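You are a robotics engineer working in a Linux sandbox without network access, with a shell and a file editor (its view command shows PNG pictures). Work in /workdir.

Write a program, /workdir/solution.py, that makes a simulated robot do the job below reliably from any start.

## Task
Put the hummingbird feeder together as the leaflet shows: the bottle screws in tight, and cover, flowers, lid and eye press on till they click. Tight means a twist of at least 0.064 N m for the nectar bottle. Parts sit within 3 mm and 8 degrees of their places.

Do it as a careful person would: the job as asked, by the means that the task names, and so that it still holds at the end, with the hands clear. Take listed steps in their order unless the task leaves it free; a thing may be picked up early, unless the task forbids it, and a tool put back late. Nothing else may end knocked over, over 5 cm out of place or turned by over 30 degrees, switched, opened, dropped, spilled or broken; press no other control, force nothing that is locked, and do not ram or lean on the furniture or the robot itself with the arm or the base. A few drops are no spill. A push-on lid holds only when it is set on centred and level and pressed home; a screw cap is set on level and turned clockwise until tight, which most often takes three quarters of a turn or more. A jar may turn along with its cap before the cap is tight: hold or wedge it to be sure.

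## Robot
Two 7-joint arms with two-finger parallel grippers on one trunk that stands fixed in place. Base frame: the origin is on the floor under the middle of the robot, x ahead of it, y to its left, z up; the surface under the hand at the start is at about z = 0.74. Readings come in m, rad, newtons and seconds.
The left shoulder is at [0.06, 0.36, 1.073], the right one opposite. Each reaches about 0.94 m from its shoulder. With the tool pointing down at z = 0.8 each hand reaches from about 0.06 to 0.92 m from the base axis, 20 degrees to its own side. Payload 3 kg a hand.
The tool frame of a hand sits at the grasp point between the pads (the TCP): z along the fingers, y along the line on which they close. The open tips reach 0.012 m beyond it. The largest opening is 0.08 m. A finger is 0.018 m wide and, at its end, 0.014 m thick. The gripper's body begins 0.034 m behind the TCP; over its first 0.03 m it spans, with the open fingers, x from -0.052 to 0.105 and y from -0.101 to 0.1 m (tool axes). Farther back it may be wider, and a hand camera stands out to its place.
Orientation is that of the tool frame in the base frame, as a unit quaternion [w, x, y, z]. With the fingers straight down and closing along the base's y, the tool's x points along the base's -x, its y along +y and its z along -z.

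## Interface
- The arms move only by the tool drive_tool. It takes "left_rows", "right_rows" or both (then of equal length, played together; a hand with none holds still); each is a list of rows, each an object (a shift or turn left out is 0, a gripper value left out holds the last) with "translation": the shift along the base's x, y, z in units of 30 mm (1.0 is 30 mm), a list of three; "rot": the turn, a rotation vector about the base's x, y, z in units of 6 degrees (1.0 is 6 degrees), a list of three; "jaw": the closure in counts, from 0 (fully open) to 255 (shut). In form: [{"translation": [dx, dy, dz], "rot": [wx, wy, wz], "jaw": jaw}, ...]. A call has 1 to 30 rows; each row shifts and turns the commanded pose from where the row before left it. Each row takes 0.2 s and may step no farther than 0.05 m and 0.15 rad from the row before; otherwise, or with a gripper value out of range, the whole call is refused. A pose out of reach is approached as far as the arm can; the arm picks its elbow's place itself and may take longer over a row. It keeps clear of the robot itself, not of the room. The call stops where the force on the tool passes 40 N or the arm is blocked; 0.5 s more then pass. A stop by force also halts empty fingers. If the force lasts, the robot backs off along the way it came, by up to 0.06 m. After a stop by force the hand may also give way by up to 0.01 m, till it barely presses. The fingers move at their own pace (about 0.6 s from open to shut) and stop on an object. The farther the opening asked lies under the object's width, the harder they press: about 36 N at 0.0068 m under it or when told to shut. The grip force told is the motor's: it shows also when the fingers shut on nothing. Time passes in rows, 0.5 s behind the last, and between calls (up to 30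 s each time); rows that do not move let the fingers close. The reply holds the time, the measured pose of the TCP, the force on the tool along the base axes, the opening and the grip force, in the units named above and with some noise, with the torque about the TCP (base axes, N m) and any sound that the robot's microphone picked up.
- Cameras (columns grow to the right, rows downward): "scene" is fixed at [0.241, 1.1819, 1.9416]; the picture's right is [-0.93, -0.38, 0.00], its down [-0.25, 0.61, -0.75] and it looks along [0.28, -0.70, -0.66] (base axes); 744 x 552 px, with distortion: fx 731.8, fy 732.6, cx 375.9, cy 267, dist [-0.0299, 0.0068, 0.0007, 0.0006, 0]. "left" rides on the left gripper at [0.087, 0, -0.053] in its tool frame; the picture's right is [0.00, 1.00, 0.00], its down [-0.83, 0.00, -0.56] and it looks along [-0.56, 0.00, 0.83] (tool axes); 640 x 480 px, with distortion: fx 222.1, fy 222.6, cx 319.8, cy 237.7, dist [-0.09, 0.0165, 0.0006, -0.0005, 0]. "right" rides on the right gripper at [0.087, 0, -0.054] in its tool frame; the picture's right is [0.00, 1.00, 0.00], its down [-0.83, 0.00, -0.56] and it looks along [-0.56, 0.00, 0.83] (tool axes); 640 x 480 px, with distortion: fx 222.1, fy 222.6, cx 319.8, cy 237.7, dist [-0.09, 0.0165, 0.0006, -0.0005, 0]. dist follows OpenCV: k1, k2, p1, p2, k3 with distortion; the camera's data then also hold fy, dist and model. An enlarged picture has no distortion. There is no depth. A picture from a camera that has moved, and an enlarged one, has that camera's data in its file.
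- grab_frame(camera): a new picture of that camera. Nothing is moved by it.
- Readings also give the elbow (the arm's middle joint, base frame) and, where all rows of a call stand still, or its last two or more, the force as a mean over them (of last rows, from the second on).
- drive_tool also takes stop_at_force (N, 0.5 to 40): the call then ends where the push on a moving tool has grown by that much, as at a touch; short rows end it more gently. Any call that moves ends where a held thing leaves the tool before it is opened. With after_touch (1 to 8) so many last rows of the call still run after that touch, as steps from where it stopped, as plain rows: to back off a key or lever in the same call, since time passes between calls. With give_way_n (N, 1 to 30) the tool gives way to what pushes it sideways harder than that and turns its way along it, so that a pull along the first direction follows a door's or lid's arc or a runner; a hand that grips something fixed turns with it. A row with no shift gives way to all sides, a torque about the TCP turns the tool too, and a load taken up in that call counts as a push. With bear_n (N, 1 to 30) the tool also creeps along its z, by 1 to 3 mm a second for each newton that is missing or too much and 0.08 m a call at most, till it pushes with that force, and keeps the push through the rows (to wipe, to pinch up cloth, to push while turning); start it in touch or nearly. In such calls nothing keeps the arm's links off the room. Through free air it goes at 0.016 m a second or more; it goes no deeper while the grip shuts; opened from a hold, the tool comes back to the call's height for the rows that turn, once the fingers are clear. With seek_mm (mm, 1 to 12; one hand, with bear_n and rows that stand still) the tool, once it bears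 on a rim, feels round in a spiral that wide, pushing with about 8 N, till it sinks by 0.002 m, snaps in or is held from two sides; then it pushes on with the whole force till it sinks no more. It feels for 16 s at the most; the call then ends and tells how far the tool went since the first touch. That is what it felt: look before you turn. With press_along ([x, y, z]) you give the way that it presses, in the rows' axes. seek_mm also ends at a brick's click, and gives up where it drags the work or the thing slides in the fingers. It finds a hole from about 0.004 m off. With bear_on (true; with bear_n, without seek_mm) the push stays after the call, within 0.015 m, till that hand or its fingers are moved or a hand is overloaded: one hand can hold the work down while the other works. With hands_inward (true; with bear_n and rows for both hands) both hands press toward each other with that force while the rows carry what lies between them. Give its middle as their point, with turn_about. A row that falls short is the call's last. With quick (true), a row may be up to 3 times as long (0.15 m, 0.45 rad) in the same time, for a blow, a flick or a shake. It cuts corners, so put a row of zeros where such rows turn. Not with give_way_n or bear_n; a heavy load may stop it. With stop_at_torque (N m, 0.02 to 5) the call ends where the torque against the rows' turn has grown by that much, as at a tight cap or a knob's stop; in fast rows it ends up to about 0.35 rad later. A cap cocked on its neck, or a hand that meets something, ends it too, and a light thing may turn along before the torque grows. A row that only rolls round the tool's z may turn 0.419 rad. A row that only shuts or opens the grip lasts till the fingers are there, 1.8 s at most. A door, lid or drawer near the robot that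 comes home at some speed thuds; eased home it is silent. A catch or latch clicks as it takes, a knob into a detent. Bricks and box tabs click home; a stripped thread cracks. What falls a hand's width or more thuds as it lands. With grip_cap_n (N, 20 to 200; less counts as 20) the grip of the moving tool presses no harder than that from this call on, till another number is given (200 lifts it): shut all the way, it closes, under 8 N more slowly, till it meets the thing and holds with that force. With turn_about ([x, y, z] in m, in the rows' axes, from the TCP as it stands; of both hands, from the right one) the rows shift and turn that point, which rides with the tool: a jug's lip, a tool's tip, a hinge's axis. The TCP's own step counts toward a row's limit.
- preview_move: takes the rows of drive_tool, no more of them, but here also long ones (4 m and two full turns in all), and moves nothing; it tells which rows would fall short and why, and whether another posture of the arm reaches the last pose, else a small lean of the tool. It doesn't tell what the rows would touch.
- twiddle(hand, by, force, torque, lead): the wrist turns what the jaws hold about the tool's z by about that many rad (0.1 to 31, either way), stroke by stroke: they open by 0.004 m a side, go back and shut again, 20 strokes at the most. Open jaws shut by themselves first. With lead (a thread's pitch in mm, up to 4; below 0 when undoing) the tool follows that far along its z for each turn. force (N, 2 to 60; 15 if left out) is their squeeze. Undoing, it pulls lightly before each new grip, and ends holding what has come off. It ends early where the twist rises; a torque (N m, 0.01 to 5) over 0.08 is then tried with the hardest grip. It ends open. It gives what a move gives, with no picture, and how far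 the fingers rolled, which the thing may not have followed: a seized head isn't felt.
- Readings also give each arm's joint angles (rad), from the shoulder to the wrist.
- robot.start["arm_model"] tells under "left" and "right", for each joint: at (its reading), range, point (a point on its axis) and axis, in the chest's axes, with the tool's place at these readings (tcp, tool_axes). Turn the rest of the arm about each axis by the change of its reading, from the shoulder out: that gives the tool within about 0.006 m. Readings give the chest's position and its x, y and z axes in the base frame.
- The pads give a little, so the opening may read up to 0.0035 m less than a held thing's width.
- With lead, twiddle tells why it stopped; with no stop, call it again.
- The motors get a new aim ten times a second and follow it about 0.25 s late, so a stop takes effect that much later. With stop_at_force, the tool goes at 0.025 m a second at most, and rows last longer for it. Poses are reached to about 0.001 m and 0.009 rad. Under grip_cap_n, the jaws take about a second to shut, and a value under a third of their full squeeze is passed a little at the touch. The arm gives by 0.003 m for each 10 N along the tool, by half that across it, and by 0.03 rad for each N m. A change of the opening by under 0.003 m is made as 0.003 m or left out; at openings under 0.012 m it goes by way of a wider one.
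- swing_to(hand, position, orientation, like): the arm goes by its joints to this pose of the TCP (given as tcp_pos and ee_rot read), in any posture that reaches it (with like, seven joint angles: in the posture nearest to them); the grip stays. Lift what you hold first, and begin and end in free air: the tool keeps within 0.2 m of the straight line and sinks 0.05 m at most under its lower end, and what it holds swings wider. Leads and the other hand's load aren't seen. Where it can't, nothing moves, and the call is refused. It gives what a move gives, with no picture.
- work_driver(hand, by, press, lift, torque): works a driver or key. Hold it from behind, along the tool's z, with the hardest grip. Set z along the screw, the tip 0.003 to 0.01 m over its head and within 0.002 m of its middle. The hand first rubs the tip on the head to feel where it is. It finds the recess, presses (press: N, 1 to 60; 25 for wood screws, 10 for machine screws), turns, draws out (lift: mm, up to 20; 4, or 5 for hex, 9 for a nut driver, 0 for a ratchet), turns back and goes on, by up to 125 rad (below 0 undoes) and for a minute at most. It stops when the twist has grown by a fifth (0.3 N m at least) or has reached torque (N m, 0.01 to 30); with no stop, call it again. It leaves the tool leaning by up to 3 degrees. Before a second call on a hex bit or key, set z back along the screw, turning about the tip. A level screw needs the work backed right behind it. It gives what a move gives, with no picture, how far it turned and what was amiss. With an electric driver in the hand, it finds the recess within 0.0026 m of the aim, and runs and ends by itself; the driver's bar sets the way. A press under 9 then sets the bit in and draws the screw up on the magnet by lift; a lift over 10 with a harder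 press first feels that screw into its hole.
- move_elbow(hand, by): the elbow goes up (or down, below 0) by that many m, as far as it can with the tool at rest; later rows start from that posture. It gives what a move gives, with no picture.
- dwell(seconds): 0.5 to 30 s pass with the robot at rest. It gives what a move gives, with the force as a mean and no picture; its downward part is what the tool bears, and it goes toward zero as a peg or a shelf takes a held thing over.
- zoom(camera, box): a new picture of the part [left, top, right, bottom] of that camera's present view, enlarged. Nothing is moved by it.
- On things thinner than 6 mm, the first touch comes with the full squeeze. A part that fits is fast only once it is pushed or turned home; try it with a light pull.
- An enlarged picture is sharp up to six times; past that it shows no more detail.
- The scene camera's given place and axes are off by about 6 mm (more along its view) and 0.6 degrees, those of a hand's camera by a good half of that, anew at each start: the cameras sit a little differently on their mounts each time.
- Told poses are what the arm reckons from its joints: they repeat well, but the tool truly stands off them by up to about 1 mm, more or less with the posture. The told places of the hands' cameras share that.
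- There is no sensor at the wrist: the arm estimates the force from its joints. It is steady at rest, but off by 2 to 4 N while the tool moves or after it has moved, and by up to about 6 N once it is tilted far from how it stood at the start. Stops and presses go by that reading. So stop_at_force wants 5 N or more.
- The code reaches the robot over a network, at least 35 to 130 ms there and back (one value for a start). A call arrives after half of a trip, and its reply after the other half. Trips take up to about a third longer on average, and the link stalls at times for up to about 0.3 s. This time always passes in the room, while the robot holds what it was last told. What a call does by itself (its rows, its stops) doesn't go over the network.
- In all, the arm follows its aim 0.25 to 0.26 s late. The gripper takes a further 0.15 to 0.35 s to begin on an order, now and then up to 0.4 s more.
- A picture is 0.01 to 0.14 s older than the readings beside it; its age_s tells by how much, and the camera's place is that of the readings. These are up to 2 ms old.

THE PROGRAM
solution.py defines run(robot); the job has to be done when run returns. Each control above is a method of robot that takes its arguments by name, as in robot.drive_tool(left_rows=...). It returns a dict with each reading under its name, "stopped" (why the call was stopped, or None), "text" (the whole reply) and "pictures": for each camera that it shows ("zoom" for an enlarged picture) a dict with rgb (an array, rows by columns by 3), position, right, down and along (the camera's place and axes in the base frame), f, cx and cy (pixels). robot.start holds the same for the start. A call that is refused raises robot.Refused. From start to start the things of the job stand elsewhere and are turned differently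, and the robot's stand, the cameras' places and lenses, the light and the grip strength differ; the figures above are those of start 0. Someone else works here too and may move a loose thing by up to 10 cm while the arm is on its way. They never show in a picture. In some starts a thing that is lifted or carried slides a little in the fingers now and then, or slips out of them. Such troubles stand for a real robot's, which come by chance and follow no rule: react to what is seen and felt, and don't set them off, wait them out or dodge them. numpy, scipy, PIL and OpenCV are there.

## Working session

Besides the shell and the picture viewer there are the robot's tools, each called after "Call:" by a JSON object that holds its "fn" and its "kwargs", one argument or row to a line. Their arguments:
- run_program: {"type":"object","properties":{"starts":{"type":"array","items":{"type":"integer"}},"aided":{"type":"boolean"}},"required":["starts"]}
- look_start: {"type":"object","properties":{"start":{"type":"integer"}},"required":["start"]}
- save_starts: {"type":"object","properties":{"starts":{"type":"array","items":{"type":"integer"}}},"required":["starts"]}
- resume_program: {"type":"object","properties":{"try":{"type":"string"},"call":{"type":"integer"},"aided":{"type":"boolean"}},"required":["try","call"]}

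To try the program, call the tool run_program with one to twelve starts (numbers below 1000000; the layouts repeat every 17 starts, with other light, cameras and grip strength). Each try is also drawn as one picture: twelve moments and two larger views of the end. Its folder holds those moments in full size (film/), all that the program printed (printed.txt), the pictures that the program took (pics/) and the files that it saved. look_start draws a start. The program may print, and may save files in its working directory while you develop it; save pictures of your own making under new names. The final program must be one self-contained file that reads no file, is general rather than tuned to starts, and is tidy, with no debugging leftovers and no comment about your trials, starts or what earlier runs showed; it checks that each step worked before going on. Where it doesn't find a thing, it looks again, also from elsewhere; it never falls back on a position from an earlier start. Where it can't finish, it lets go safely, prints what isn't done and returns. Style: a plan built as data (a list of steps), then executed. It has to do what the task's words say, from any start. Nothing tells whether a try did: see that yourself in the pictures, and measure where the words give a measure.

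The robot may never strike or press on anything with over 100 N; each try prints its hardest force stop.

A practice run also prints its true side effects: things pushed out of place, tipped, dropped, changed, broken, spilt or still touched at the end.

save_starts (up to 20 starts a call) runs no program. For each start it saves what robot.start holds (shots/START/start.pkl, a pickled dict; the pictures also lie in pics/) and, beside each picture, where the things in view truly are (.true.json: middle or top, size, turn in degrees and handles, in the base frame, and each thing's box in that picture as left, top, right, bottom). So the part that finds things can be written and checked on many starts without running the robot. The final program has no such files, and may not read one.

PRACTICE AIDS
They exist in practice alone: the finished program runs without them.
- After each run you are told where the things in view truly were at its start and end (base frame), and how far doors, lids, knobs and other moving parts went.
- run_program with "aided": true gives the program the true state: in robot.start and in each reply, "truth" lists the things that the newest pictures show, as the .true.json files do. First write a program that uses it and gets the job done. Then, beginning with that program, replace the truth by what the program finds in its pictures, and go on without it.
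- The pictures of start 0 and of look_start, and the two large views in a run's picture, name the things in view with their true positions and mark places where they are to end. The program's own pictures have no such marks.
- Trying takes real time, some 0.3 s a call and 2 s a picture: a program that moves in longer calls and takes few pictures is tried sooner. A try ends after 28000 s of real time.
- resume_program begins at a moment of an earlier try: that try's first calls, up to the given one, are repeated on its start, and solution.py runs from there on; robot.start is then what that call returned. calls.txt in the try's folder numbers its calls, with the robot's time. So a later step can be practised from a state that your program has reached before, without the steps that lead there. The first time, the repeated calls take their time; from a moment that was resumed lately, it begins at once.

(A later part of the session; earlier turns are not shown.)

```bash
cd /workdir/dev; wc -l *.py; cat build.py hooks.py; cat p1_geom.py p2_parts.py
```

```text
     6 build.py
    28 c1.py
    22 dv.py
    26 e1.py
    15 e10.py
    20 e11.py
    17 e12.py
    28 e13.py
    24 e14.py
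    43 e2.py
    33 e3.py
    36 e4.py
    35 e5.py
    29 e6.py
    14 e7.py
     7 e8.py
     6 e9.py
    25 f1.py
    25 f2.py
    20 f3.py
    18 f4.py
    20 f5.py
    10 f6.py
    14 f7.py
    14 f8.py
     3 g1.py
    17 g2.py
    31 g3.py
    14 g4.py
    75 hooks.py
    69 lib0.py
    22 m1.py
    19 m10.py
    19 m11.py
    34 m2.py
    17 m3.py
    18 m4.py
    24 m5.py
    49 m6.py
    56 m7.py
    74 m8.py
    29 m9.py
    80 meas.py
   224 p1_geom.py
   103 p2_parts.py
   194 p3_view.py
   252 p4_find.py
   219 p5_plan.py
   166 p6_arm.py
   461 p7_job.py
    35 sdata.py
    66 shapefit.py
  2905 total
import sys
src=''.join(open(f'/workdir/dev/{f}.py').read() for f in ('p1_geom','p2_parts','p3_view','p4_find','p5_plan','p6_arm','p7_job'))
if 'final' not in sys.argv:
    src+=open('/workdir/dev/hooks.py').read()
    for a in sys.argv[1:]: src+='\n'+a+'\n'
open('/workdir/solution.py','w').write(src); compile(src,'solution.py','exec'); print(len(src.splitlines()),'lines')


# ======================= dev hooks
import time as _t, pickle as _pk, traceback as _tb
_G={'n':0,'job':None,'log':open('log.txt','w')}
def _log(*a):
    j=_G['job']; c=j.arm.readings['clock'] if j else 0
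    print(f'[{c:6.1f}]',*a,file=_G['log'],flush=True)
def _f(v,k=1): return '('+' '.join(f'{x:.{k}f}' for x in np.ravel(v))+')'
def _shot(name,views,things,others=()):
    for v in views[:1]:
        im=np.ascontiguousarray(v.rgb).copy()
        for shape,pose,col in things:
            for u in trace(shape,pose,v,300,others)[2]: cv2.circle(im,(int(u[0]*16),int(u[1]*16)),14,col,-1,cv2.LINE_AA,4)
        _G['n']+=1; cv2.putText(im,f"{_G['n']} {name}",(5,22),0,.7,(255,255,0),2)
        cv2.imwrite(f"o{_G['n']:03d}.jpg",im[...,::-1],[cv2.IMWRITE_JPEG_QUALITY,85])
_locate=locate
def locate(kind,poses,views,spread,others=(),**k):
    r=_locate(kind,poses,views,spread,others,**k)
    if not _G.get('quiet'):
        d=r.pose[:3,3]-poses[0][:3,3]
        _shot(f'{kind.name} {r.support:.2f}',views,[(kind.shape,r.pose,(0,255,0))],others)
        _log(f"   #{_G['n']} locate {kind.name} n={len(poses)} sup={r.support:.2f} d={_f(d*1000)} at={_f(r.middle,4)} tilt={np.degrees(r.tilt):.1f}")
    return r
def _wrap(cls,name,before=None,after=None):
    f=getattr(cls,name)
    def g(self,*a,**k):
        if before: before(self,*a,**k)
        r=f(self,*a,**k)
        if after: after(r,self,*a,**k)
        return r
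    g.__name__=name; setattr(cls,name,g)
def _call(r,self,control,**k):
    if control=='zoom': _G['pic']=r['pictures']['zoom']
    if r.get('truth'):
        for t in r['truth']: _G.setdefault('truth',{})[t['name'],round(t['centre'][0],2),round(t['centre'][1],2)]=t
        _G['last']=r['truth']
    if r.get('stopped') or r.get('heard'): _log('   !',control,self.side,(r.get('stopped') or '')[:110].replace('\n',' '),'heard',r.get('heard'),'p',_f(self.pose[:3,3],4),'F',_f(self.force),'gap',self.gap)
    if control=='preview_move' and 'every row is in reach' not in r['text']: _log('   preview:',r['text'][:300].replace('\n',' '))
    if control=='drive_tool' and 'bear_n' in k: _log('   bear',k['bear_n'],'p',_f(self.pose[:3,3],4),'F',_f(self.force),'Mz',self.twist)
_wrap(Arm,'call',after=_call)
_wrap(Arm,'feel',after=lambda r,s,p,*a,**k:_log(f'   feel short={r*1000:.1f}',_f((s.pose[:3,3]-p[:3,3])*1000),'F',_f(s.force)))
_wrap(Arm,'settle',after=lambda r,s,p,*a,**k:miss(s.pose,p)[0]>.0005 and _log(f'   settle left',_f((s.pose[:3,3]-p[:3,3])*1000),f'{np.degrees(miss(s.pose,p)[1]):.2f}'))
_wrap(Arm,'unload',before=lambda s,i:_log('   unload F',_f(s.force),'idle',_f(i),'p',_f(s.pose[:3,3],4)),after=lambda r,s,i:_log('      ->',_f(s.force),'p',_f(s.pose[:3,3],4)))
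_wrap(Arm,'calibrate',after=lambda r,s:_log('calibrated',s.side,s.calibrated))
def _init(r,s,robot): _G['job']=s
_wrap(Job,'__init__',after=_init)
def _sv0(s,step): _G['quiet']=True; _log('survey')
def _sv1(r,s,step):
    _G['quiet']=False; _log('  found',[(t.kind.name[:6],_f(t.middle[:2],3),round(np.degrees(t.tilt)),round(float(t.support),2)) for t in s.things])
_wrap(Job,'survey',_sv0,_sv1)
def _tk(s,part,plan):
    t=[np.degrees(angle_between(p[:3,2],-UP))*(1 if p[2,0]>0 else -1) for p in (plan.take,plan.put)]
    _log(f'take {part.kind.name} at {_f(part.middle,3)} tilt {np.degrees(part.tilt):.0f} {plan.side} score {plan.score:.1f} tilts {_f(t,0)} w={plan.width} goal {_f(plan.goal[:3,3],3)} {np.degrees(angle_between(plan.goal[:3,2],UP)):.0f}')
_wrap(Job,'take',_tk,lambda r,s,p,pl:_log('   hold',None if r is None else _f(r[:3,3]*1000),'gap',s.arm.gap))
_look_at=Arm.look_at
def look_at(self,*a):
    _G['view']=_look_at(self,*a); return _G['view']
Arm.look_at=look_at
def _sh(r,s,part,hold):
    m=refine(part.kind.shape,part.pose,[_G['view']],(.01,)*6,(0.3,))
    _shot(f'held {m.support:.2f}',[_G['view']],[(part.kind.shape,part.pose,(0,255,0))])
    _log(f"   #{_G['n']} held sup={m.support:.2f} d={_f((spot(r,part.kind.shape.middle)-spot(hold,part.kind.shape.middle))*1000)} rot={_f(np.degrees(Rotation.from_matrix(r[:3,:3]@hold[:3,:3].T).as_rotvec()))}")
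_wrap(Job,'sight_held',after=_sh)
_print=print
def print(*a,**k):
    if 'file' in k: return _print(*a,**k)
    _log('##',*a)
    if not str(a[0]).startswith('done'): _print(f"[{_G['job'].arm.readings['clock']:.0f}]",*a)
_run=run
def run(robot):
    t0=_t.time()
    try: _run(robot)
    except Exception: _log(_tb.format_exc()); _print(_tb.format_exc()[-700:])
    _print('real',round(_t.time()-t0),'cpu',round(_t.process_time()),'sim',_G['job'].arm.readings['clock'])
import functools
import itertools
from dataclasses import dataclass, field

import cv2
import numpy as np
from scipy.spatial.transform import Rotation

MM = 0.001
DEG = np.pi / 180
UP = np.array([0.0, 0.0, 1.0])
EYE3 = np.eye(3)
DOWN = np.diag([-1.0, 1.0, -1.0])  # fingers down, closing along y, camera towards the robot
SIDES = ("left", "right")
TABLE = 0.74


class Setback(Exception):
    """A step did not work out; looking again and trying anew may help."""


# ---------------------------------------------------------------- geometry

def turn(vector):
    """Rotation matrices from rotation vectors."""
    vector = np.asarray(vector, float)
    return Rotation.from_rotvec(vector.reshape(-1, 3)).as_matrix().reshape(vector.shape + (3,))


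def about(axis, angle):
    return turn(np.multiply.outer(angle, np.asarray(axis, float)))


def frame(rotation=EYE3, place=(0.0, 0.0, 0.0)):
    """4 x 4 poses; both arguments may be stacks."""
    rotation, place = np.asarray(rotation, float), np.asarray(place, float)
    pose = np.zeros(np.broadcast_shapes(rotation.shape[:-2], place.shape[:-1]) + (4, 4))
    pose[..., :3, :3], pose[..., :3, 3], pose[..., 3, 3] = rotation, place, 1.0
    return pose


def shifted(pose, shift):
    return frame(pose[..., :3, :3], pose[..., :3, 3] + shift)


def inverse(pose):
    return np.linalg.inv(pose)


def apply(pose, points):
    return points @ np.swapaxes(pose[..., :3, :3], -1, -2) + pose[..., None, :3, 3]


def spot(pose, point):
    return pose[..., :3, :3] @ np.asarray(point, float) + pose[..., :3, 3]


def norm(vectors):
    return np.linalg.norm(vectors, axis=-1)


def unit(vectors):
    return vectors / (norm(vectors)[..., None] + 1e-12)


def dot(a, b):
    return np.sum(a * b, axis=-1)


def angle_between(a, b):
    return np.arctan2(norm(np.cross(a, b)), dot(a, b))


def wrap(angle, period=2 * np.pi):
    return (angle + period / 2) % period - period / 2


def heading(vector):
    return np.arctan2(vector[..., 1], vector[..., 0])


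def level(angle):
    """Horizontal unit vectors."""
    return np.stack([np.cos(angle), np.sin(angle), np.zeros_like(angle)], -1)


def swing(a, b):
    """The shortest rotation vector that takes direction a to direction b."""
    return unit(np.cross(a, b)) * angle_between(a, b)[..., None]


def grid(*axes):
    return np.stack(np.meshgrid(*axes, indexing="ij"), -1).reshape(-1, len(axes))


def thinned(points, spacing):
    """One of the points from each cube of this size."""
    return points[np.unique(np.floor(points / spacing).astype(int) @ [1, 2 ** 12, 2 ** 24], return_index=True)[1]]


# ---------------------------------------------------------------- shapes

class Piece:
    """A profile of (radius, height) in mm, swept round the z axis of `at`.

    The profile runs with the material on its left. `lobes` gives it five petals, `marks`
    are profile points that always show as a ring; a `hole` is cut from the pieces before it
    and shows only its marks.
    """

    CELL = 0.1

    def __init__(self, profile, sides=48, at=np.eye(4), lobes=0.0, marks=(), hole=False):
        profile = np.array(profile, float)
        self.sides, self.lobes, self.hole, self.into = sides, lobes, hole, inverse(at)
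        angles = np.arange(sides) * 2 * np.pi / sides
        rim = level(angles) * (1 + lobes * np.cos(5 * angles))[:, None]
        corner = apply(at, (profile[:, :1, None] * rim + profile[:, 1:, None] * UP) * MM)
        self.corner, beside = corner, np.roll(corner, -1, 1)
        normal = unit(np.cross(beside[1:] - corner[:-1], corner[1:] - beside[:-1]) / MM ** 2)
        closed = np.allclose(profile[0], profile[-1])
        below = np.concatenate([normal[-1:] if closed else normal[:1], normal[:-1]])
        marked = np.isin(np.arange(len(normal)), marks).repeat(sides)
        self.start = np.concatenate([corner[:-1], corner[:-1]]).reshape(-1, 3)
        self.end = np.concatenate([beside[:-1], corner[1:]]).reshape(-1, 3)
        self.faces = np.stack([np.concatenate([normal, normal]).reshape(-1, 3),
                               np.concatenate([below, np.roll(normal, 1, 1)]).reshape(-1, 3)], 1)
        self.crease = dot(self.faces[:, 0], self.faces[:, 1]) < np.cos(38 * DEG)
        self.crease[:len(marked)] |= marked
        if hole:
            self.start, self.end, self.faces, self.crease = (
                edges[:len(marked)][marked] for edges in (self.start, self.end, self.faces, self.crease))
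        self.floor = profile[:, 1].min() - 1
        cells = np.round((profile - [0, self.floor]) / self.CELL).astype(np.int32)
        self.section = np.zeros(cells.max(0)[::-1] + 10, np.uint8)
        cv2.fillPoly(self.section, [cells], 1)
        self.section = (cv2.dilate if hole else cv2.erode)(self.section, np.ones((5, 5)))

    def skin(self):
        """Points all over the surface, no more than 1.5 mm apart."""
        patches = []
        for low, high in zip(self.corner, self.corner[1:]):
            rows = int(norm(high - low).max() / (1.5 * MM)) + 2
            columns = int(max(norm(ring - np.roll(ring, 1, 0)).max() for ring in (low, high)) / (1.5 * MM)) + 2
            rings = np.linspace(low, high, rows)
            patches.append(np.linspace(rings, np.roll(rings, 1, 1), columns).reshape(-1, 3))
        return np.concatenate(patches)

    def holds(self, points):
        local = apply(self.into, points) / MM
        radius = np.hypot(local[..., 0], local[..., 1])
        if self.lobes:
            radius /= 1 + self.lobes * np.cos(5 * heading(local))
        elif self.sides < 30:
            half = np.pi / self.sides
            radius *= np.cos(heading(local) % (2 * half) - half) / np.cos(half)
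        rows, columns = self.section.shape
        row = np.clip((local[..., 2] - self.floor) / self.CELL, 0, rows - 1).astype(int)
        return self.section[row, np.minimum(radius / self.CELL, columns - 1).astype(int)] > 0


class Shape:
    """Pieces joined into one body, which can tell its outline from any viewpoint."""

    def __init__(self, pieces, step, clear=False):
        self.pieces, self.clear = pieces, clear
        start, end, faces, crease = (np.concatenate([getattr(piece, name) for piece in pieces])
                                     for name in ("start", "end", "faces", "crease"))
        length = norm(end - start)
        count = np.ceil(length / (step * MM) - 1e-3).astype(int)
        self.edge = np.repeat(np.arange(len(count)), count)
        self.share = (np.arange(len(self.edge)) - (np.cumsum(count) - count)[self.edge] + 0.5) / count[self.edge]
        self.points = start[self.edge] + self.share[:, None] * (end - start)[self.edge]
        self.tangents = unit(end - start)[self.edge]
        self.lengths = (length / np.maximum(count, 1))[self.edge]
        self.faces, self.crease = faces[self.edge], crease[self.edge]
        low, high = self.points.min(0), self.points.max(0)
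        self.middle = np.array([0, 0, (low[2] + high[2]) / 2])
        self.radius = norm(self.points - self.middle).max()
        self.skin = thinned(np.concatenate([piece.skin() for piece in pieces if not piece.hole]), 1.2 * MM)

    def holds(self, points):
        inside = np.zeros(points.shape[:-1], bool)
        for piece in self.pieces:
            inside = inside & ~piece.holds(points) if piece.hole else inside | piece.holds(points)
        return inside

    def hides(self, points, eye):
        """Which points are hidden from the eye by this body (all in the body's frame)."""
        hidden = np.zeros(len(points), bool)
        ray = unit(eye - points)
        nearest = dot(self.middle - points, ray)
        half = self.radius ** 2 - norm(points + ray * nearest[:, None] - self.middle) ** 2
        near = np.flatnonzero((half > 0) & (nearest > -self.radius))
        if len(near) and not self.clear:
            enter = np.maximum(nearest[near] - np.sqrt(half[near]), 0.4 * MM)
            leave = np.maximum(nearest[near] + np.sqrt(half[near]), enter)
            depth = enter[:, None] + (leave - enter)[:, None] * np.linspace(0, 1, 40) ** 1.6
            hidden[near] = self.holds(points[near, None] + ray[near, None] * depth[..., None]).any(1)
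        return hidden

    def outline(self, eye, most):
        """Indices of up to `most` evenly spread points on the edges that show, and which are silhouette."""
        ray = unit(eye - self.points)
        facing = np.einsum("nij,nj->ni", self.faces, ray) > 0
        silhouette = facing[:, 0] != facing[:, 1]
        index = np.flatnonzero(silhouette | (self.crease & (facing[:, 0] | self.clear)))
        run = np.cumsum(self.lengths[index] * norm(np.cross(self.tangents[index], ray[index])))
        index = index[np.unique(np.searchsorted(run, (np.arange(most) + 0.5) / most * run[-1]))]
        index = index[~self.hides(self.points[index], eye)]
        return index, silhouette[index]


def torus(radius, tube, sides, at):
    angles = np.linspace(0, 2 * np.pi, 13)
    return Piece(np.stack([radius + tube * np.cos(angles), tube * np.sin(angles)], 1), sides, at)


def box(x, y, z, at=np.eye(4)):
    """A block between the given (low, high) bounds in mm."""
    stretch = np.diag([(x[1] - x[0]) / 10, (y[1] - y[0]) / 10, 1.0]) @ about(UP, 45 * DEG)
    side = 10 / np.sqrt(2)
    return Piece([(0, z[0]), (side, z[0]), (side, z[1]), (0, z[1])], 4,
                 at @ frame(stretch, np.array([np.mean(x), np.mean(y), 0]) * MM))


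class Wire:
    """Straight edges that always show, with the interface of a Shape."""

    def __init__(self, edges, middle):
        share = np.linspace(0.12, 0.88, 9)[:, None]
        self.points = (edges[:, :1] + share * (edges[:, 1:] - edges[:, :1])).reshape(-1, 3)
        self.tangents, self.middle = unit(edges[:, 1] - edges[:, 0]).repeat(len(share), 0), middle

    def outline(self, eye, most):
        return np.arange(len(self.points)), np.ones(len(self.points), bool)


def open_hand_edges():
    """The edges of the wide open hand that its own camera sees, in the tool frame."""
    finger = np.reshape([
        (7.4, 40.1, 10.9, 7.4, 48.8, 11.1), (8.9, 49.5, 7.6, 9.2, 49.5, -7.5),
        (8.6, 48.1, -5.8, -8.7, 48.1, -5.8), (-8.3, 47.3, -5.6, -7.6, 39.0, -5.7),
        (-8.8, 40.3, -6.8, -8.7, 40.1, 0.5), (9.1, 54.3, 8.2, 9.3, 54.4, -7.8),
        (9.4, 55.6, -6.0, 10.8, 65.2, -22.4), (10.8, 65.3, -22.9, 10.9, 65.2, -32.4),
        (-9.0, 48.4, -6.4, -9.9, 56.4, -20.3), (10.1, 52.2, -23.0, -7.3, 52.6, -22.8),
        (9.2, 48.3, -6.2, 10.7, 58.6, -24.1)], (-1, 2, 3))
    body = [[(15.05, y, -34.4), (15.05, y + 30, -34.4)] for y in (-45, -15, 15)]
    return np.concatenate([finger, finger * [1, -1, 1], body]) * MM


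# ---------------------------------------------------------------- the things of the job

def fivefold(pose):
    return [frame(about(UP, k * 72 * DEG)) @ pose for k in range(5)]


def solid(*profile, **options):
    """A piece whose profile begins and ends on its axis."""
    return Piece([(0, profile[0][1]), *profile, (0, profile[-1][1])], **options)


def bore(radius, chamfer, top, bottom, x=0, y=0, at=np.eye(4)):
    return Piece([(radius + chamfer, top), (radius, top - chamfer), (radius, bottom), (0, bottom), (0, top)], 20,
                 at @ frame(place=(x * MM, y * MM, 0)), marks=(0, 1), hole=True)


@dataclass(eq=False)
class Kind:
    """What is known of one kind of thing; its z axis points up in the finished feeder.

    `rests` are the (tilt, spin) in degrees in which it can lie, `period` is the turn about its axis
    after which it looks the same (0 if it is round) and `grips` are (width, low, high, off axis) in mm
    of the straight walls that the fingers may take.
    """
    name: str
    count: int
    colour: str
    shape: Shape
    rests: tuple = ((0, 0),)
    period: int = 0
    grips: tuple = ()
    tips: tuple = ()


def basin_pieces():
    return [solid((59, 0), (60, 1), (60, 27.8), (57.1, 27.8), (57.1, 4.6), (15.1, 4.6), (15.1, 10), (12.7, 10),
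                  (12.7, 4.6), sides=72),
            torus(84.6, 2.4, 48, frame(place=(0, 0, 5.2 * MM))),
            *[box((59, 84), (-2.4, 2.4), (3.2, 7.2), at) for at in fivefold(np.eye(4))]]


def cover_pieces(at):
    return [Piece([(8, 0), (55, 0), (55, 7), (60, 7), (60, 14), (21, 14), (21, 33.1), (16.9, 33.1), (15.4, 31.6),
                   (15.4, 15.5), (8, 15.5), (8, 0)], 72, at),
            *[bore(4.25, 1, 14, 0, 43, at=at @ turned) for turned in fivefold(np.eye(4))]]


COVER_SEAT = frame(about(UP, 36 * DEG), (0, 0, 20 * MM))
BASIN = Kind("basin", 1, "red", Shape(basin_pieces(), 4), period=72, grips=((3, 14, 27.8, 58.5),))
COVER = Kind("cover", 1, "red", Shape(cover_pieces(np.eye(4)), 4), period=72, grips=((42, 15, 33, 0),))
COVERED_BASIN = Kind("covered basin", 1, "red", Shape(basin_pieces() + cover_pieces(COVER_SEAT), 4), period=72)
VALVE = Kind("float valve", 1, "white", Shape([Piece([(0, 0), (11.75, 0), (11.75, 17.9), (0, 23)], 32)], 1.5),
             rests=((0, 0), (90, 0), (156.5, 0)), grips=((23.5, 0, 17.9, 0),))
FLOWER = Kind("flower", 5, "white", Shape([
    solid((3, 0), (4, 1), (4, 13.2), sides=24),
    solid((8.4, 13.1), (11.28, 15), (11.28, 21.1), sides=60, lobes=0.11),
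    solid((5.2, 21.1), (5.2, 22), (4.6, 23.4), (3.2, 24), (1.5, 24), sides=24, marks=(5,))], 1),
    rests=((0, 0), (53, 36), (90, 36), (180, 0)), period=72, grips=((23, 14.8, 21.1, 0), (8, 0, 13, 0)),
    tips=((104, 36),))
BOTTLE = Kind("bottle", 1, "clear", Shape([
    solid((14.7, 0), (14.7, 15), (21, 15), (26, 27.5), (26, 115.5), (23, 115.5), marks=(6,))], 3, clear=True),
    rests=((0, 0), (90, 0), (180, 0)), grips=((52, 28, 115.5, 0), (29.4, 0, 15, 0)))
LID = Kind("lid", 1, "red", Shape([
    solid((22, 0), (22, 7.5), (26.8, 7.5), (26.8, 22.2), (5.2, 22.2), (4.3, 21.3), (4.3, 8), sides=64)], 2),
    rests=((0, 0), (90, 0), (180, 0)), grips=((53.6, 7.5, 22.2, 0),))
EYE = Kind("hanging eye", 1, "gold", Shape([
    solid((2.8, 0), (4, 1.2), (4, 12), (7.5, 12), (7.5, 26.8), sides=32),
    torus(12, 2.4, 12, frame(about((0, 1, 0), 90 * DEG), (0, 0, 40.1 * MM)))], 1.2),
    rests=((100.5, 0),), period=180, grips=((15, 12, 26.8, 0),))
LONG_BOARD = Kind("long board", 1, "wood", Shape([
    box((-85, 85), (-55, 55), (0, 22)),
    *[bore(4.5, 0.5, 22, 8, x, y) for x in (-60, 0, 60) for y in (-28, 28)]], 5), period=180)
SQUARE_BOARD = Kind("square board", 1, "wood", Shape([
    box((-45, 45), (-45, 45), (0, 22)), bore(15.5, 0.5, 22, 4)], 4), period=90)
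LEAFLET = Kind("leaflet", 1, "paper", Shape([
    box((0, 4), (-210, 210), (0, 325), frame(about((0, 1, 0), 36 * DEG), (0, 0, 2 * MM)))], 8), period=360)
```

```bash
cd /workdir/dev; cat p3_view.py p4_find.py
```

```text
# ---------------------------------------------------------------- pictures

def hand_blocks(gap):
    """The hand in its tool frame, as maps from the unit cube to each of its blocks."""
    def block(x, y, z, lean=0.0):
        size = np.diag([x[1] - x[0], y[1] - y[0], z[1] - z[0]]).astype(float)
        size[1, 2] = lean
        return frame(size * MM, np.array([x[0], y[0], z[0]]) * MM)

    half = gap / MM / 2
    finger = [block((-9, 9), (half, half + 14), (-7.5, 12)),
              block((-10, 10), (half + 16, half + 27), (-25, -7.5), lean=-10.5),
              block((-10.5, 10.5), (half + 10, half + 27), (-34, -25))]
    body = [block((-21, 21), (-102, 102), (-60, -34)), block((-29, 29), (-102, 102), (-112, -60)),
            block((-52, -29), (-17, 17), (-79, -41)), block((74, 110), (-15, 15), (-81, -46))]
    return np.array(finger + [np.diag([1.0, -1, 1, 1]) @ b for b in finger] + body)


def behind_blocks(points, eye, blocks):
    into = inverse(blocks)
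    start, ray = apply(into, points), apply(into, eye[None]) - apply(into, points)
    ray[np.abs(ray) < 1e-9] = 1e-9
    a, b = (0.02 - start) / ray, (0.98 - start) / ray
    enter, leave = np.minimum(a, b).max(-1), np.maximum(a, b).min(-1)
    return ((enter < leave) & (leave > 0) & (enter < 1)).any(0)


class View:
    """A picture with the pose of its camera; `blocks` are the parts of the hand that it may show."""

    def __init__(self, picture, pose, blocks=None):
        self.rgb, self.pose, self.blocks = picture["rgb"], pose, blocks
        self.focal = np.array([picture["f"], picture.get("fy", picture["f"])])
        self.centre = np.array([picture["cx"], picture["cy"]]) - 0.5
        self.dist = np.asarray(picture.get("dist", np.zeros(5)), float)
        self.size = np.array(self.rgb.shape[1::-1])
        self.eye = pose[:3, 3]
        self.cache = {}

    def project(self, points):
        local = (points - self.eye) @ self.pose[:3, :3]
        plane = local[..., :2] / np.maximum(local[..., 2:], 1e-4)
        if self.dist.any():
            square = np.minimum(dot(plane, plane), 6.0)[..., None]
            plane = plane * (1 + self.dist[0] * square + self.dist[1] * square ** 2)
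        return plane * self.focal + self.centre

    def shows(self, points, border=3):
        pixels = self.project(points)
        inside = ((pixels > border) & (pixels < self.size - 1 - border)).all(-1)
        if self.blocks is not None and inside.any():
            inside[inside] = ~behind_blocks(points[inside], self.eye, self.blocks)
        return inside

    def free_of(self, things):
        """A mask of the pixels that show neither the hand nor one of the things."""
        mask = np.ones(self.rgb.shape[:2], np.float32)
        corners = apply(self.blocks, grid(*[(0.0, 1.0)] * 3))
        for points in [*corners, *(thing.points for thing in things)]:
            ahead = points[(points - self.eye) @ self.pose[:3, 2] > 0.01]
            if len(ahead):
                cv2.fillConvexPoly(mask, cv2.convexHull(self.project(ahead).astype(np.int32)), 0)
        return cv2.erode(mask, np.ones((9, 9)))

    def scale(self, point):
        """Pixels per metre at a point."""
        return self.focal[0] / max((point - self.eye) @ self.pose[:3, 2], 1e-3)

    def smooth(self, blur):
        if blur not in self.cache:
            self.cache[blur] = cv2.GaussianBlur(self.rgb.astype(np.float32), (0, 0), blur)
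        return self.cache[blur]

    def tint(self):
        """How much redder than green each pixel is, which sets the clear bottle off from the table."""
        if "tint" not in self.cache:
            tones = np.log(self.smooth(2.0) + 8)
            self.cache["tint"] = tones[..., 0] - tones[..., 1]
        return self.cache["tint"]

    def edges(self, reach):
        """Edge strength times (cos, sin) of twice the edge's direction, spread over `reach` pixels."""
        key = ("edges", max(1, round(reach)))
        if key not in self.cache:
            tones = 100 * np.log(self.smooth(1.2) + 40)
            gx, gy = (cv2.Sobel(tones, cv2.CV_32F, *order) / 8 for order in ((1, 0), (0, 1)))
            power = dot(gx, gx) + dot(gy, gy)
            field_ = np.stack([dot(gx, gx) - dot(gy, gy), 2 * dot(gx, gy)], -1) / (power + 3.0 ** 2)[..., None]
            self.cache[key] = cv2.GaussianBlur(field_, (0, 0), key[1]) * np.hypot(1, key[1] / 2)
        return self.cache[key]


def sample(image, pixels):
    pixels = pixels.astype(np.float32)
    return cv2.remap(image, pixels[..., 0], pixels[..., 1], cv2.INTER_LINEAR, borderMode=cv2.BORDER_REPLICATE)


def trace(shape, pose, view, most, others=()):
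    """The visible outline: indices, points, pixels, unit normals in the picture and weights."""
    index, silhouette = shape.outline(spot(inverse(pose), view.eye), most)
    points = apply(pose, shape.points[index])
    seen = view.shows(points)
    for other, place in others:
        into = inverse(place)
        seen[seen] = ~other.hides(apply(into, points[seen]), spot(into, view.eye))
    index, points = index[seen], points[seen]
    pixels = view.project(points)
    along = unit(view.project(points + 1e-4 * shape.tangents[index] @ pose[:3, :3].T) - pixels)
    return index, points, pixels, along[:, ::-1] * [-1, 1], np.where(silhouette[seen], 1.0, 0.5)


def find_edges(view, pixels, normals, reach):
    """Along each normal, the offset of the best edge within `reach` pixels and how sure it is."""
    steps = np.arange(-np.ceil(reach) - 2, np.ceil(reach) + 2.1, 0.5)
    colours = sample(view.smooth(0.9), pixels[:, None] + steps[:, None] * normals[:, None])
    tones = 100 * colours / (colours.mean(1, keepdims=True) + 40)
    slope, steps = norm(tones[:, 2:] - tones[:, :-2]), steps[2:-2]
    before, here, after = slope[:, :-2], slope[:, 1:-1], slope[:, 2:]
    sure = np.where((here >= before) & (here > after), here ** 2 / (here ** 2 + 4.0 ** 2), 0)
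    best = (sure * np.exp(-0.5 * (steps / reach) ** 2)).argmax(1)
    before, here, after, sure = (a[np.arange(len(best)), best] for a in (before, here, after, sure))
    return steps[best] + 0.25 * (before - after) / np.minimum(before - 2 * here + after, -1e-6), sure


@dataclass
class Match:
    """A shape fitted to pictures; `support` is the share of its outline that lies on edges."""
    pose: np.ndarray
    support: float
    seen: int = 0


def refine(shape, pose, views, slack, reaches=(1.5, 1.0, 0.6, 0.4, 0.3), axes=EYE3, others=(), most=320):
    """Pull a shape's outline onto the edges of the views.

    `slack` is how far it may shift (mm) along and turn (degrees) about the `axes`; `reaches` is how
    far, in mm, edges are looked for in each round.
    """
    stiff = np.diag(1 / (np.array(slack, float) * np.repeat([MM, DEG], 3)) ** 2)
    first, moved = pose, np.zeros(6)
    pivot = spot(first, shape.middle)
    for reach in reaches:
        rows, misses, weights, widths = [], [], [], []
        for view in views:
            _, points, pixels, normals, weight = trace(shape, pose, view, most, others)
            if len(points) < 6:
                continue
            width = max(reach * MM * view.scale(points.mean(0)), 2.0)
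            miss, sure = find_edges(view, pixels, normals, width)
            pull = np.stack([dot(view.project(points + 1e-4 * axis) - pixels, normals) for axis in EYE3], 1) / 1e-4
            arm = points - spot(pose, shape.middle)
            rows.append(np.hstack([pull @ axes, np.cross(arm, pull) @ axes]))
            misses.append(miss), weights.append(weight * sure), widths.append(np.full(len(miss), width / 3))
        if not rows:
            return Match(first, 0.0)
        rows, misses, weights, widths = map(np.concatenate, (rows, misses, weights, widths))
        step = np.zeros(6)
        for narrowing in (2.0, 1.4, 1.0, 1.0):
            trust = 0.3 * weights / ((widths * narrowing) ** 2 + (misses - rows @ step) ** 2)
            step = np.linalg.solve((rows.T * trust) @ rows + stiff, (rows.T * trust) @ misses - stiff @ moved)
        moved = moved + step
        spin = turn(axes @ moved[3:])
        pose = frame(spin @ first[:3, :3], spin @ (first[:3, 3] - pivot) + pivot + axes @ moved[:3])
    hits = total = seen = 0
    for view in views:
        _, points, pixels, normals, weight = trace(shape, pose, view, most, others)
        if len(points) >= 6:
            width = max(0.3 * MM * view.scale(points.mean(0)), 1.3)
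            miss, sure = find_edges(view, pixels, normals, width)
            hits += weight @ (sure * np.exp(-0.5 * (miss / width) ** 4))
            total, seen = total + weight.sum(), seen + len(points)
    return Match(pose, hits / max(total, 20), seen)


def scan(shape, poses, shifts, views, grain, others=(), keep=4):
    """The best few of the given poses, each moved by the shift that lays its outline best on edges."""
    found = []
    for pose in poses:
        score, total = np.zeros(len(shifts)), 0.0
        for view in views:
            _, points, pixels, normals, weight = trace(shape, pose, view, 130, others)
            if len(points) < 6:
                continue
            reach, moved = grain * view.scale(points[0]), view.project(points + shifts[:, None])
            doubled = np.stack([normals[:, 0] ** 2 - normals[:, 1] ** 2, 2 * normals[:, 0] * normals[:, 1]], 1)
            merit = np.minimum(dot(sample(view.edges(reach / 2), moved), doubled), 1)
            if shape.clear:
                out = normals * reach * np.sign(dot(normals, pixels - view.project(spot(pose, shape.middle))))[:, None]
                merit += np.clip((sample(view.tint(), moved - out) - sample(view.tint(), moved + out)) / 0.06, -1, 1)
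            score += (merit * ((moved > 0) & (moved < view.size)).all(-1)) @ weight
            total += weight.sum()
        found.append((score.max() / (total + 8), shifted(pose, shifts[score.argmax()])))
    return [pose for _, pose in sorted(found, key=lambda pair: -pair[0])[:keep]]


# ---------------------------------------------------------------- finding things

LIKELY, SURE = 0.45, 0.55  # shares of a thing's outline that have to lie on edges of the picture


@dataclass(eq=False)
class Thing:
    kind: Kind
    pose: np.ndarray
    support: float = 0.0

    @property
    def middle(self):
        return spot(self.pose, self.kind.shape.middle)

    @property
    def tilt(self):
        return angle_between(self.pose[:3, 2], UP)

    @property
    def points(self):
        return apply(self.pose, self.kind.shape.points)


class Relief:
    """The height of the things over each spot of the table, and the room that points have over it."""

    CELL = 1.5 * MM
    CORNER = np.array([0.3, -0.9])
    SIZE = np.array([660, 1200])
    MARGINS = np.array([0, 1.5, 3, 4.5, 6, 9, 12, 18, 27]) * MM

    def __init__(self, things):
        self.heights = np.zeros(self.SIZE, np.float32)
        self.grown = {}
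        for thing in things:
            skin = apply(thing.pose, thing.kind.shape.skin)
            np.maximum.at(self.heights, self.cells(skin), skin[:, 2].astype(np.float32))
        self.heights = cv2.morphologyEx(self.heights, cv2.MORPH_CLOSE, np.ones((2, 2)))

    def cells(self, points):
        index = np.clip(((points[..., :2] - self.CORNER) / self.CELL).astype(int), 0, self.SIZE - 1)
        return index[..., 0], index[..., 1]

    def height(self, points, margin=0.0):
        """The height of the highest thing within the margin of each point; 0 over the bare table."""
        cells = round(margin / self.CELL)
        if cells not in self.grown:
            disc = cv2.getStructuringElement(cv2.MORPH_ELLIPSE, (2 * cells + 1,) * 2)
            self.grown[cells] = cv2.dilate(self.heights, disc)
        return self.grown[cells][self.cells(points)]

    def room(self, points, most):
        """The distance, up to `most`, that each set of points (along the last axis but one) keeps from the things."""
        room = np.full(points.shape[:-1], most)
        close = np.nonzero(points[..., 2] < self.height(points, most) + most)
        for margin in self.MARGINS[self.MARGINS < most - 1e-6][::-1]:
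            room[close] = margin
            still = points[close][:, 2] < self.height(points[close], margin) + margin
            close = tuple(index[still] for index in close)
        room[close] = -MM
        return room.min(-1)


def resting(shape, rotation, place):
    """The pose with this rotation that has its middle over `place` and its lowest point at that height."""
    pose = frame(rotation, place - rotation @ shape.middle * [1, 1, 0])
    return shifted(pose, -UP * (shape.points @ rotation[2]).min())


def rest_poses(kind, place):
    """The ways in which a thing can lie at a place, close enough to each other for a fit to begin."""
    step = min(15, 6 * MM / kind.shape.radius / DEG)
    for tilt, spin in kind.rests:
        span = kind.period if tilt % 180 == 0 else 360
        for angle in np.linspace(0, span, max(1, round(span / step)), endpoint=False):
            yield resting(kind.shape, about(UP, angle * DEG) @ about((0, 1, 0), tilt * DEG) @ about(UP, spin * DEG),
                          place)


def turned_like(pose, other, period):
    """The pose turned about its own axis by the multiple of `period` degrees (0: any turn) nearest to the other."""
    angle = heading(pose[:3, :3].T @ other[:3, 0])
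    return pose @ frame(about(UP, angle - wrap(angle, period * DEG) if period else angle))


def best_views(views, shape, place, most=3):
    """Of each viewpoint the picture that shows most of a thing, best first."""
    ring = place + min(shape.radius, 0.06) * level(np.arange(8) * np.pi / 4)
    worth = {view: view.shows(ring).mean() ** 3 * view.focal[0] / norm(view.eye - place) ** 2 for view in views}
    chosen = []
    for view in sorted(views, key=worth.get, reverse=True):
        if worth[view] > 0.15 * max(worth.values()) and all(norm(view.eye - v.eye) > 0.02 for v in chosen):
            chosen.append(view)
    return chosen[:most]


def miscoloured(thing, views):
    """Whether a white thing shows a flower's yellow centre where it should not, or hides it where it should show."""
    votes = []
    for view in views if thing.kind.colour == "white" else ():
        skin = apply(thing.pose, thing.kind.shape.skin[::4])
        tones = sample(view.smooth(0.9), view.project(thing.middle + 0.85 * (skin - thing.middle))[None])[0] + 8
        warm = np.log(tones[:, 1] / tones[:, 2])
        facing = dot(unit(view.eye - thing.middle), thing.pose[:3, 2]) if thing.kind is FLOWER else -1
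        if abs(facing) > 0.4 and view.shows(skin).mean() > 0.9:
            votes.append((np.percentile(warm, 97) - np.percentile(warm, 20) > 0.35) != (facing > 0))
    return bool(votes) and all(votes)


def locate(kind, poses, views, spread, others=(), rise=0.0, lean=0.5, sag=1.0):
    """Fit a thing that lies within `spread` of one of the poses, or up to `rise` above it.

    It may also lean by about `lean` degrees and stand about `sag` mm higher or lower.
    """
    shape = kind.shape
    grain = np.clip(shape.radius / 14, 1.2 * MM, 5 * MM)
    steps = np.linspace(-spread, spread, 2 * round(spread / grain) + 1)
    shifts = grid(steps, steps, np.arange(0, rise + 1e-6, 1.5 * grain))
    reaches = [max(grain / MM * share, 0.3) for share in (1.3, 0.9, 0.6, 0.35, 0.2)]
    fits = []
    for pose in scan(shape, poses, shifts, views, grain, others, keep=6):
        match = refine(shape, pose, views, (5, 5, sag, lean, lean, 10), reaches, others=others)
        fits.append(Thing(kind, match.pose, match.support))
        if miscoloured(fits[-1], views):
            fits[-1].support /= 2
    best = max(fits, key=lambda fit: fit.support)
    if 20 * DEG < best.tilt < 170 * DEG:
        match = refine(shape, best.pose, views, (2, 2, sag, 3, 3, 3), reaches[1:], others=others)
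        if match.support > best.support + 0.03 and not miscoloured(best, views):
            best = Thing(kind, match.pose, match.support)
    return best


class Overview:
    """Wide pictures of the table laid on one grid, to tell where its edges are and where things may be."""

    CELL = 2.5 * MM
    XS, YS = np.arange(0.42, 1.02, CELL), np.arange(-0.72, 0.72, CELL)

    def __init__(self, views):
        self.views = views
        tone, seen = self.blend(lambda view, pixels, free: np.log(sample(view.smooth(0.9), pixels)[..., 1] + 8), 0)
        tone = np.ma.masked_where(seen < 0.5, tone)
        rise = np.ma.median((np.roll(tone, -2, 0) - np.roll(tone, 2, 0))[:, np.abs(self.YS) < 0.35], 1)
        near = self.XS[np.where(self.XS < 0.65, rise.filled(0), 0)[2:].argmax() + 2]
        rows = (self.XS > near + 0.02) & (self.XS < near + 0.3)
        rise = np.ma.median((np.roll(tone, -2, 1) - np.roll(tone, 2, 1))[rows], 0).filled(0)
        sides = []
        for sign in (-1, 1):
            step = np.where((sign * self.YS > 0.3) & (sign * self.YS < 0.66), -sign * rise, 0)
            sides.append(self.YS[step.argmax()] if step.max() > 0.25 else sign * 0.64)
        self.low, self.high = np.array([near, sides[0]]), np.array([self.XS[-1], sides[1]])

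    def inset(self, points):
        """How far points lie inside the table's edges."""
        return np.minimum(points[..., :2] - self.low, self.high - points[..., :2]).min(-1)

    def points(self, height):
        return grid(self.XS, self.YS, [TABLE + height]).reshape(len(self.XS), len(self.YS), 3)

    def blend(self, cue, height, masked=()):
        points = self.points(height)
        total, count = np.zeros(points.shape[:2]), np.full(points.shape[:2], 1e-3)
        for view in self.views:
            pixels = view.project(points)
            inside = ((pixels > 0) & (pixels < view.size - 1)).all(-1)
            total += cue(view, pixels, inside) * inside * sample(view.free_of(masked), pixels)
            count += inside * sample(view.free_of(()), pixels)
        return total / count, count

    def likely_places(self, kind, known, relief):
        """Places whose colour stands out as this kind of thing would, best first."""
        size = 0.4 * min(kind.shape.radius, 0.075) / self.CELL
        points = self.points(0.016)
        inset = self.inset(points)
        covered = cv2.erode((relief.height(points) > 0).astype(np.uint8), np.ones((5, 5)))

        def cue(view, pixels, inside):
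            if kind.colour == "clear":
                return norm(sample(view.edges(2), pixels)) * (inset > 0.012)
            tones = sample(view.smooth(0.9), pixels) + 8
            bare = inside & (inset > 0.01)
            r, g, b = np.moveaxis(tones / np.median(tones[bare] if bare.any() else tones[0], axis=0), -1, 0)
            red, warm = (r - g) / (r + g), (g - b) / (g + b)
            if kind.colour == "white":
                grey = bare * (red < 0.03) * (warm < 0.03) * 1.0
                around = cv2.GaussianBlur(g * grey, (0, 0), 3 * size) / (cv2.GaussianBlur(grey, (0, 0), 3 * size) + 1e-6)
                bright = np.clip(np.log(g / (around + 0.01)), 0, 0.4) * (red < 0.1) * (inset > 0)
                return np.maximum(bright, 0.4 * grey * covered)
            return (inset > -0.01) * np.clip({"red": (red - 0.14) / 0.08, "gold": (warm - 0.16) / 0.1,
                                              "wood": (np.minimum(warm, red + 0.03) - 0.03) / 0.04 * (warm < 0.2)
                                              }[kind.colour], 0, 1)

        masked = [thing for thing in known if kind.colour == "clear" or thing.kind is LEAFLET]
        likeness = self.blend(cue, 0.016, masked)[0]
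        score = cv2.GaussianBlur(likeness, (0, 0), size) - 0.6 * cv2.GaussianBlur(likeness, (0, 0), 2 * size)
        peaks = (score >= cv2.dilate(score, np.ones((2 * round(size) + 1,) * 2))) & (score > 0.01) & (inset > -0.01)
        return points[peaks][np.argsort(-score[peaks])]


def clash(thing, others):
    """Whether a thing would take up room that another one has."""
    shape = thing.kind.shape
    inner = shape.middle + 0.7 * (shape.skin[::len(shape.skin) // 300] - shape.middle)
    return any(other.kind.shape.holds(apply(inverse(other.pose) @ thing.pose, inner)).mean() > 0.08
               for other in others if norm(other.middle - thing.middle) < shape.radius + other.kind.shape.radius)


def screens(things, place):
    """The (shape, pose) of the things that may hide something at this place."""
    return [(thing.kind.shape, thing.pose) for thing in things
            if thing.kind is not LEAFLET and norm(thing.middle - place) < thing.kind.shape.radius + 0.1]


def find_leaflet(views):
    shifts = grid(np.arange(-0.12, 0.121, 0.008), np.arange(-0.056, 0.057, 0.008), [0])
    matches = [refine(LEAFLET.shape, pose, views, (15, 15, 1, 0.2, 0.2, 5), (10, 7, 4, 2, 1))
               for y in np.arange(-0.4, 0.41, 0.1)
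               for pose in scan(LEAFLET.shape, frame(about(UP, np.arange(-24, 25, 4) * DEG), (0.98, y, TABLE)),
                                shifts, views, 8 * MM, keep=1)]
    best = max(matches, key=lambda match: match.support)
    return Thing(LEAFLET, best.pose, best.support)


def gather(kinds, overview, views, known):
    """The things of these kinds, all of one colour, that are on the table and not among the known ones."""
    missing = {kind: kind.count - sum(thing.kind is kind for thing in known) for kind in kinds}
    kinds = [kind for kind in kinds if missing[kind] > 0]
    if not kinds:
        return []
    relief, fits, chosen = Relief(known), [], []
    places = overview.likely_places(kinds[0], known, relief)[:10 + 2 * sum(missing.values())]
    floors = np.maximum(relief.height(places), TABLE)
    for index in np.argsort(floors > TABLE + 0.012, kind="stable"):
        if len(chosen) == sum(missing.values()) and min(fit.support for fit in chosen) > SURE:
            break
        place = np.array([*places[index, :2], floors[index]])
        for kind in kinds:
            spread = (0.8 if kind.shape.clear else 0.45) * kind.shape.radius + 0.5 * (place[2] - TABLE)
            fit = locate(kind, list(rest_poses(kind, place)), best_views(views, kind.shape, place), spread,
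                         screens(known, place), sag=0.3)
            if fit.support > LIKELY and overview.inset(fit.middle) > -0.005 and not clash(fit, known):
                fits.append(fit)
        chosen = []
        for fit in sorted(fits, key=lambda fit: -fit.support):
            if sum(other.kind is fit.kind for other in chosen) < missing[fit.kind] and all(
                    norm(other.middle - fit.middle) > fit.kind.shape.radius for other in chosen):
                chosen.append(fit)
    return chosen
```

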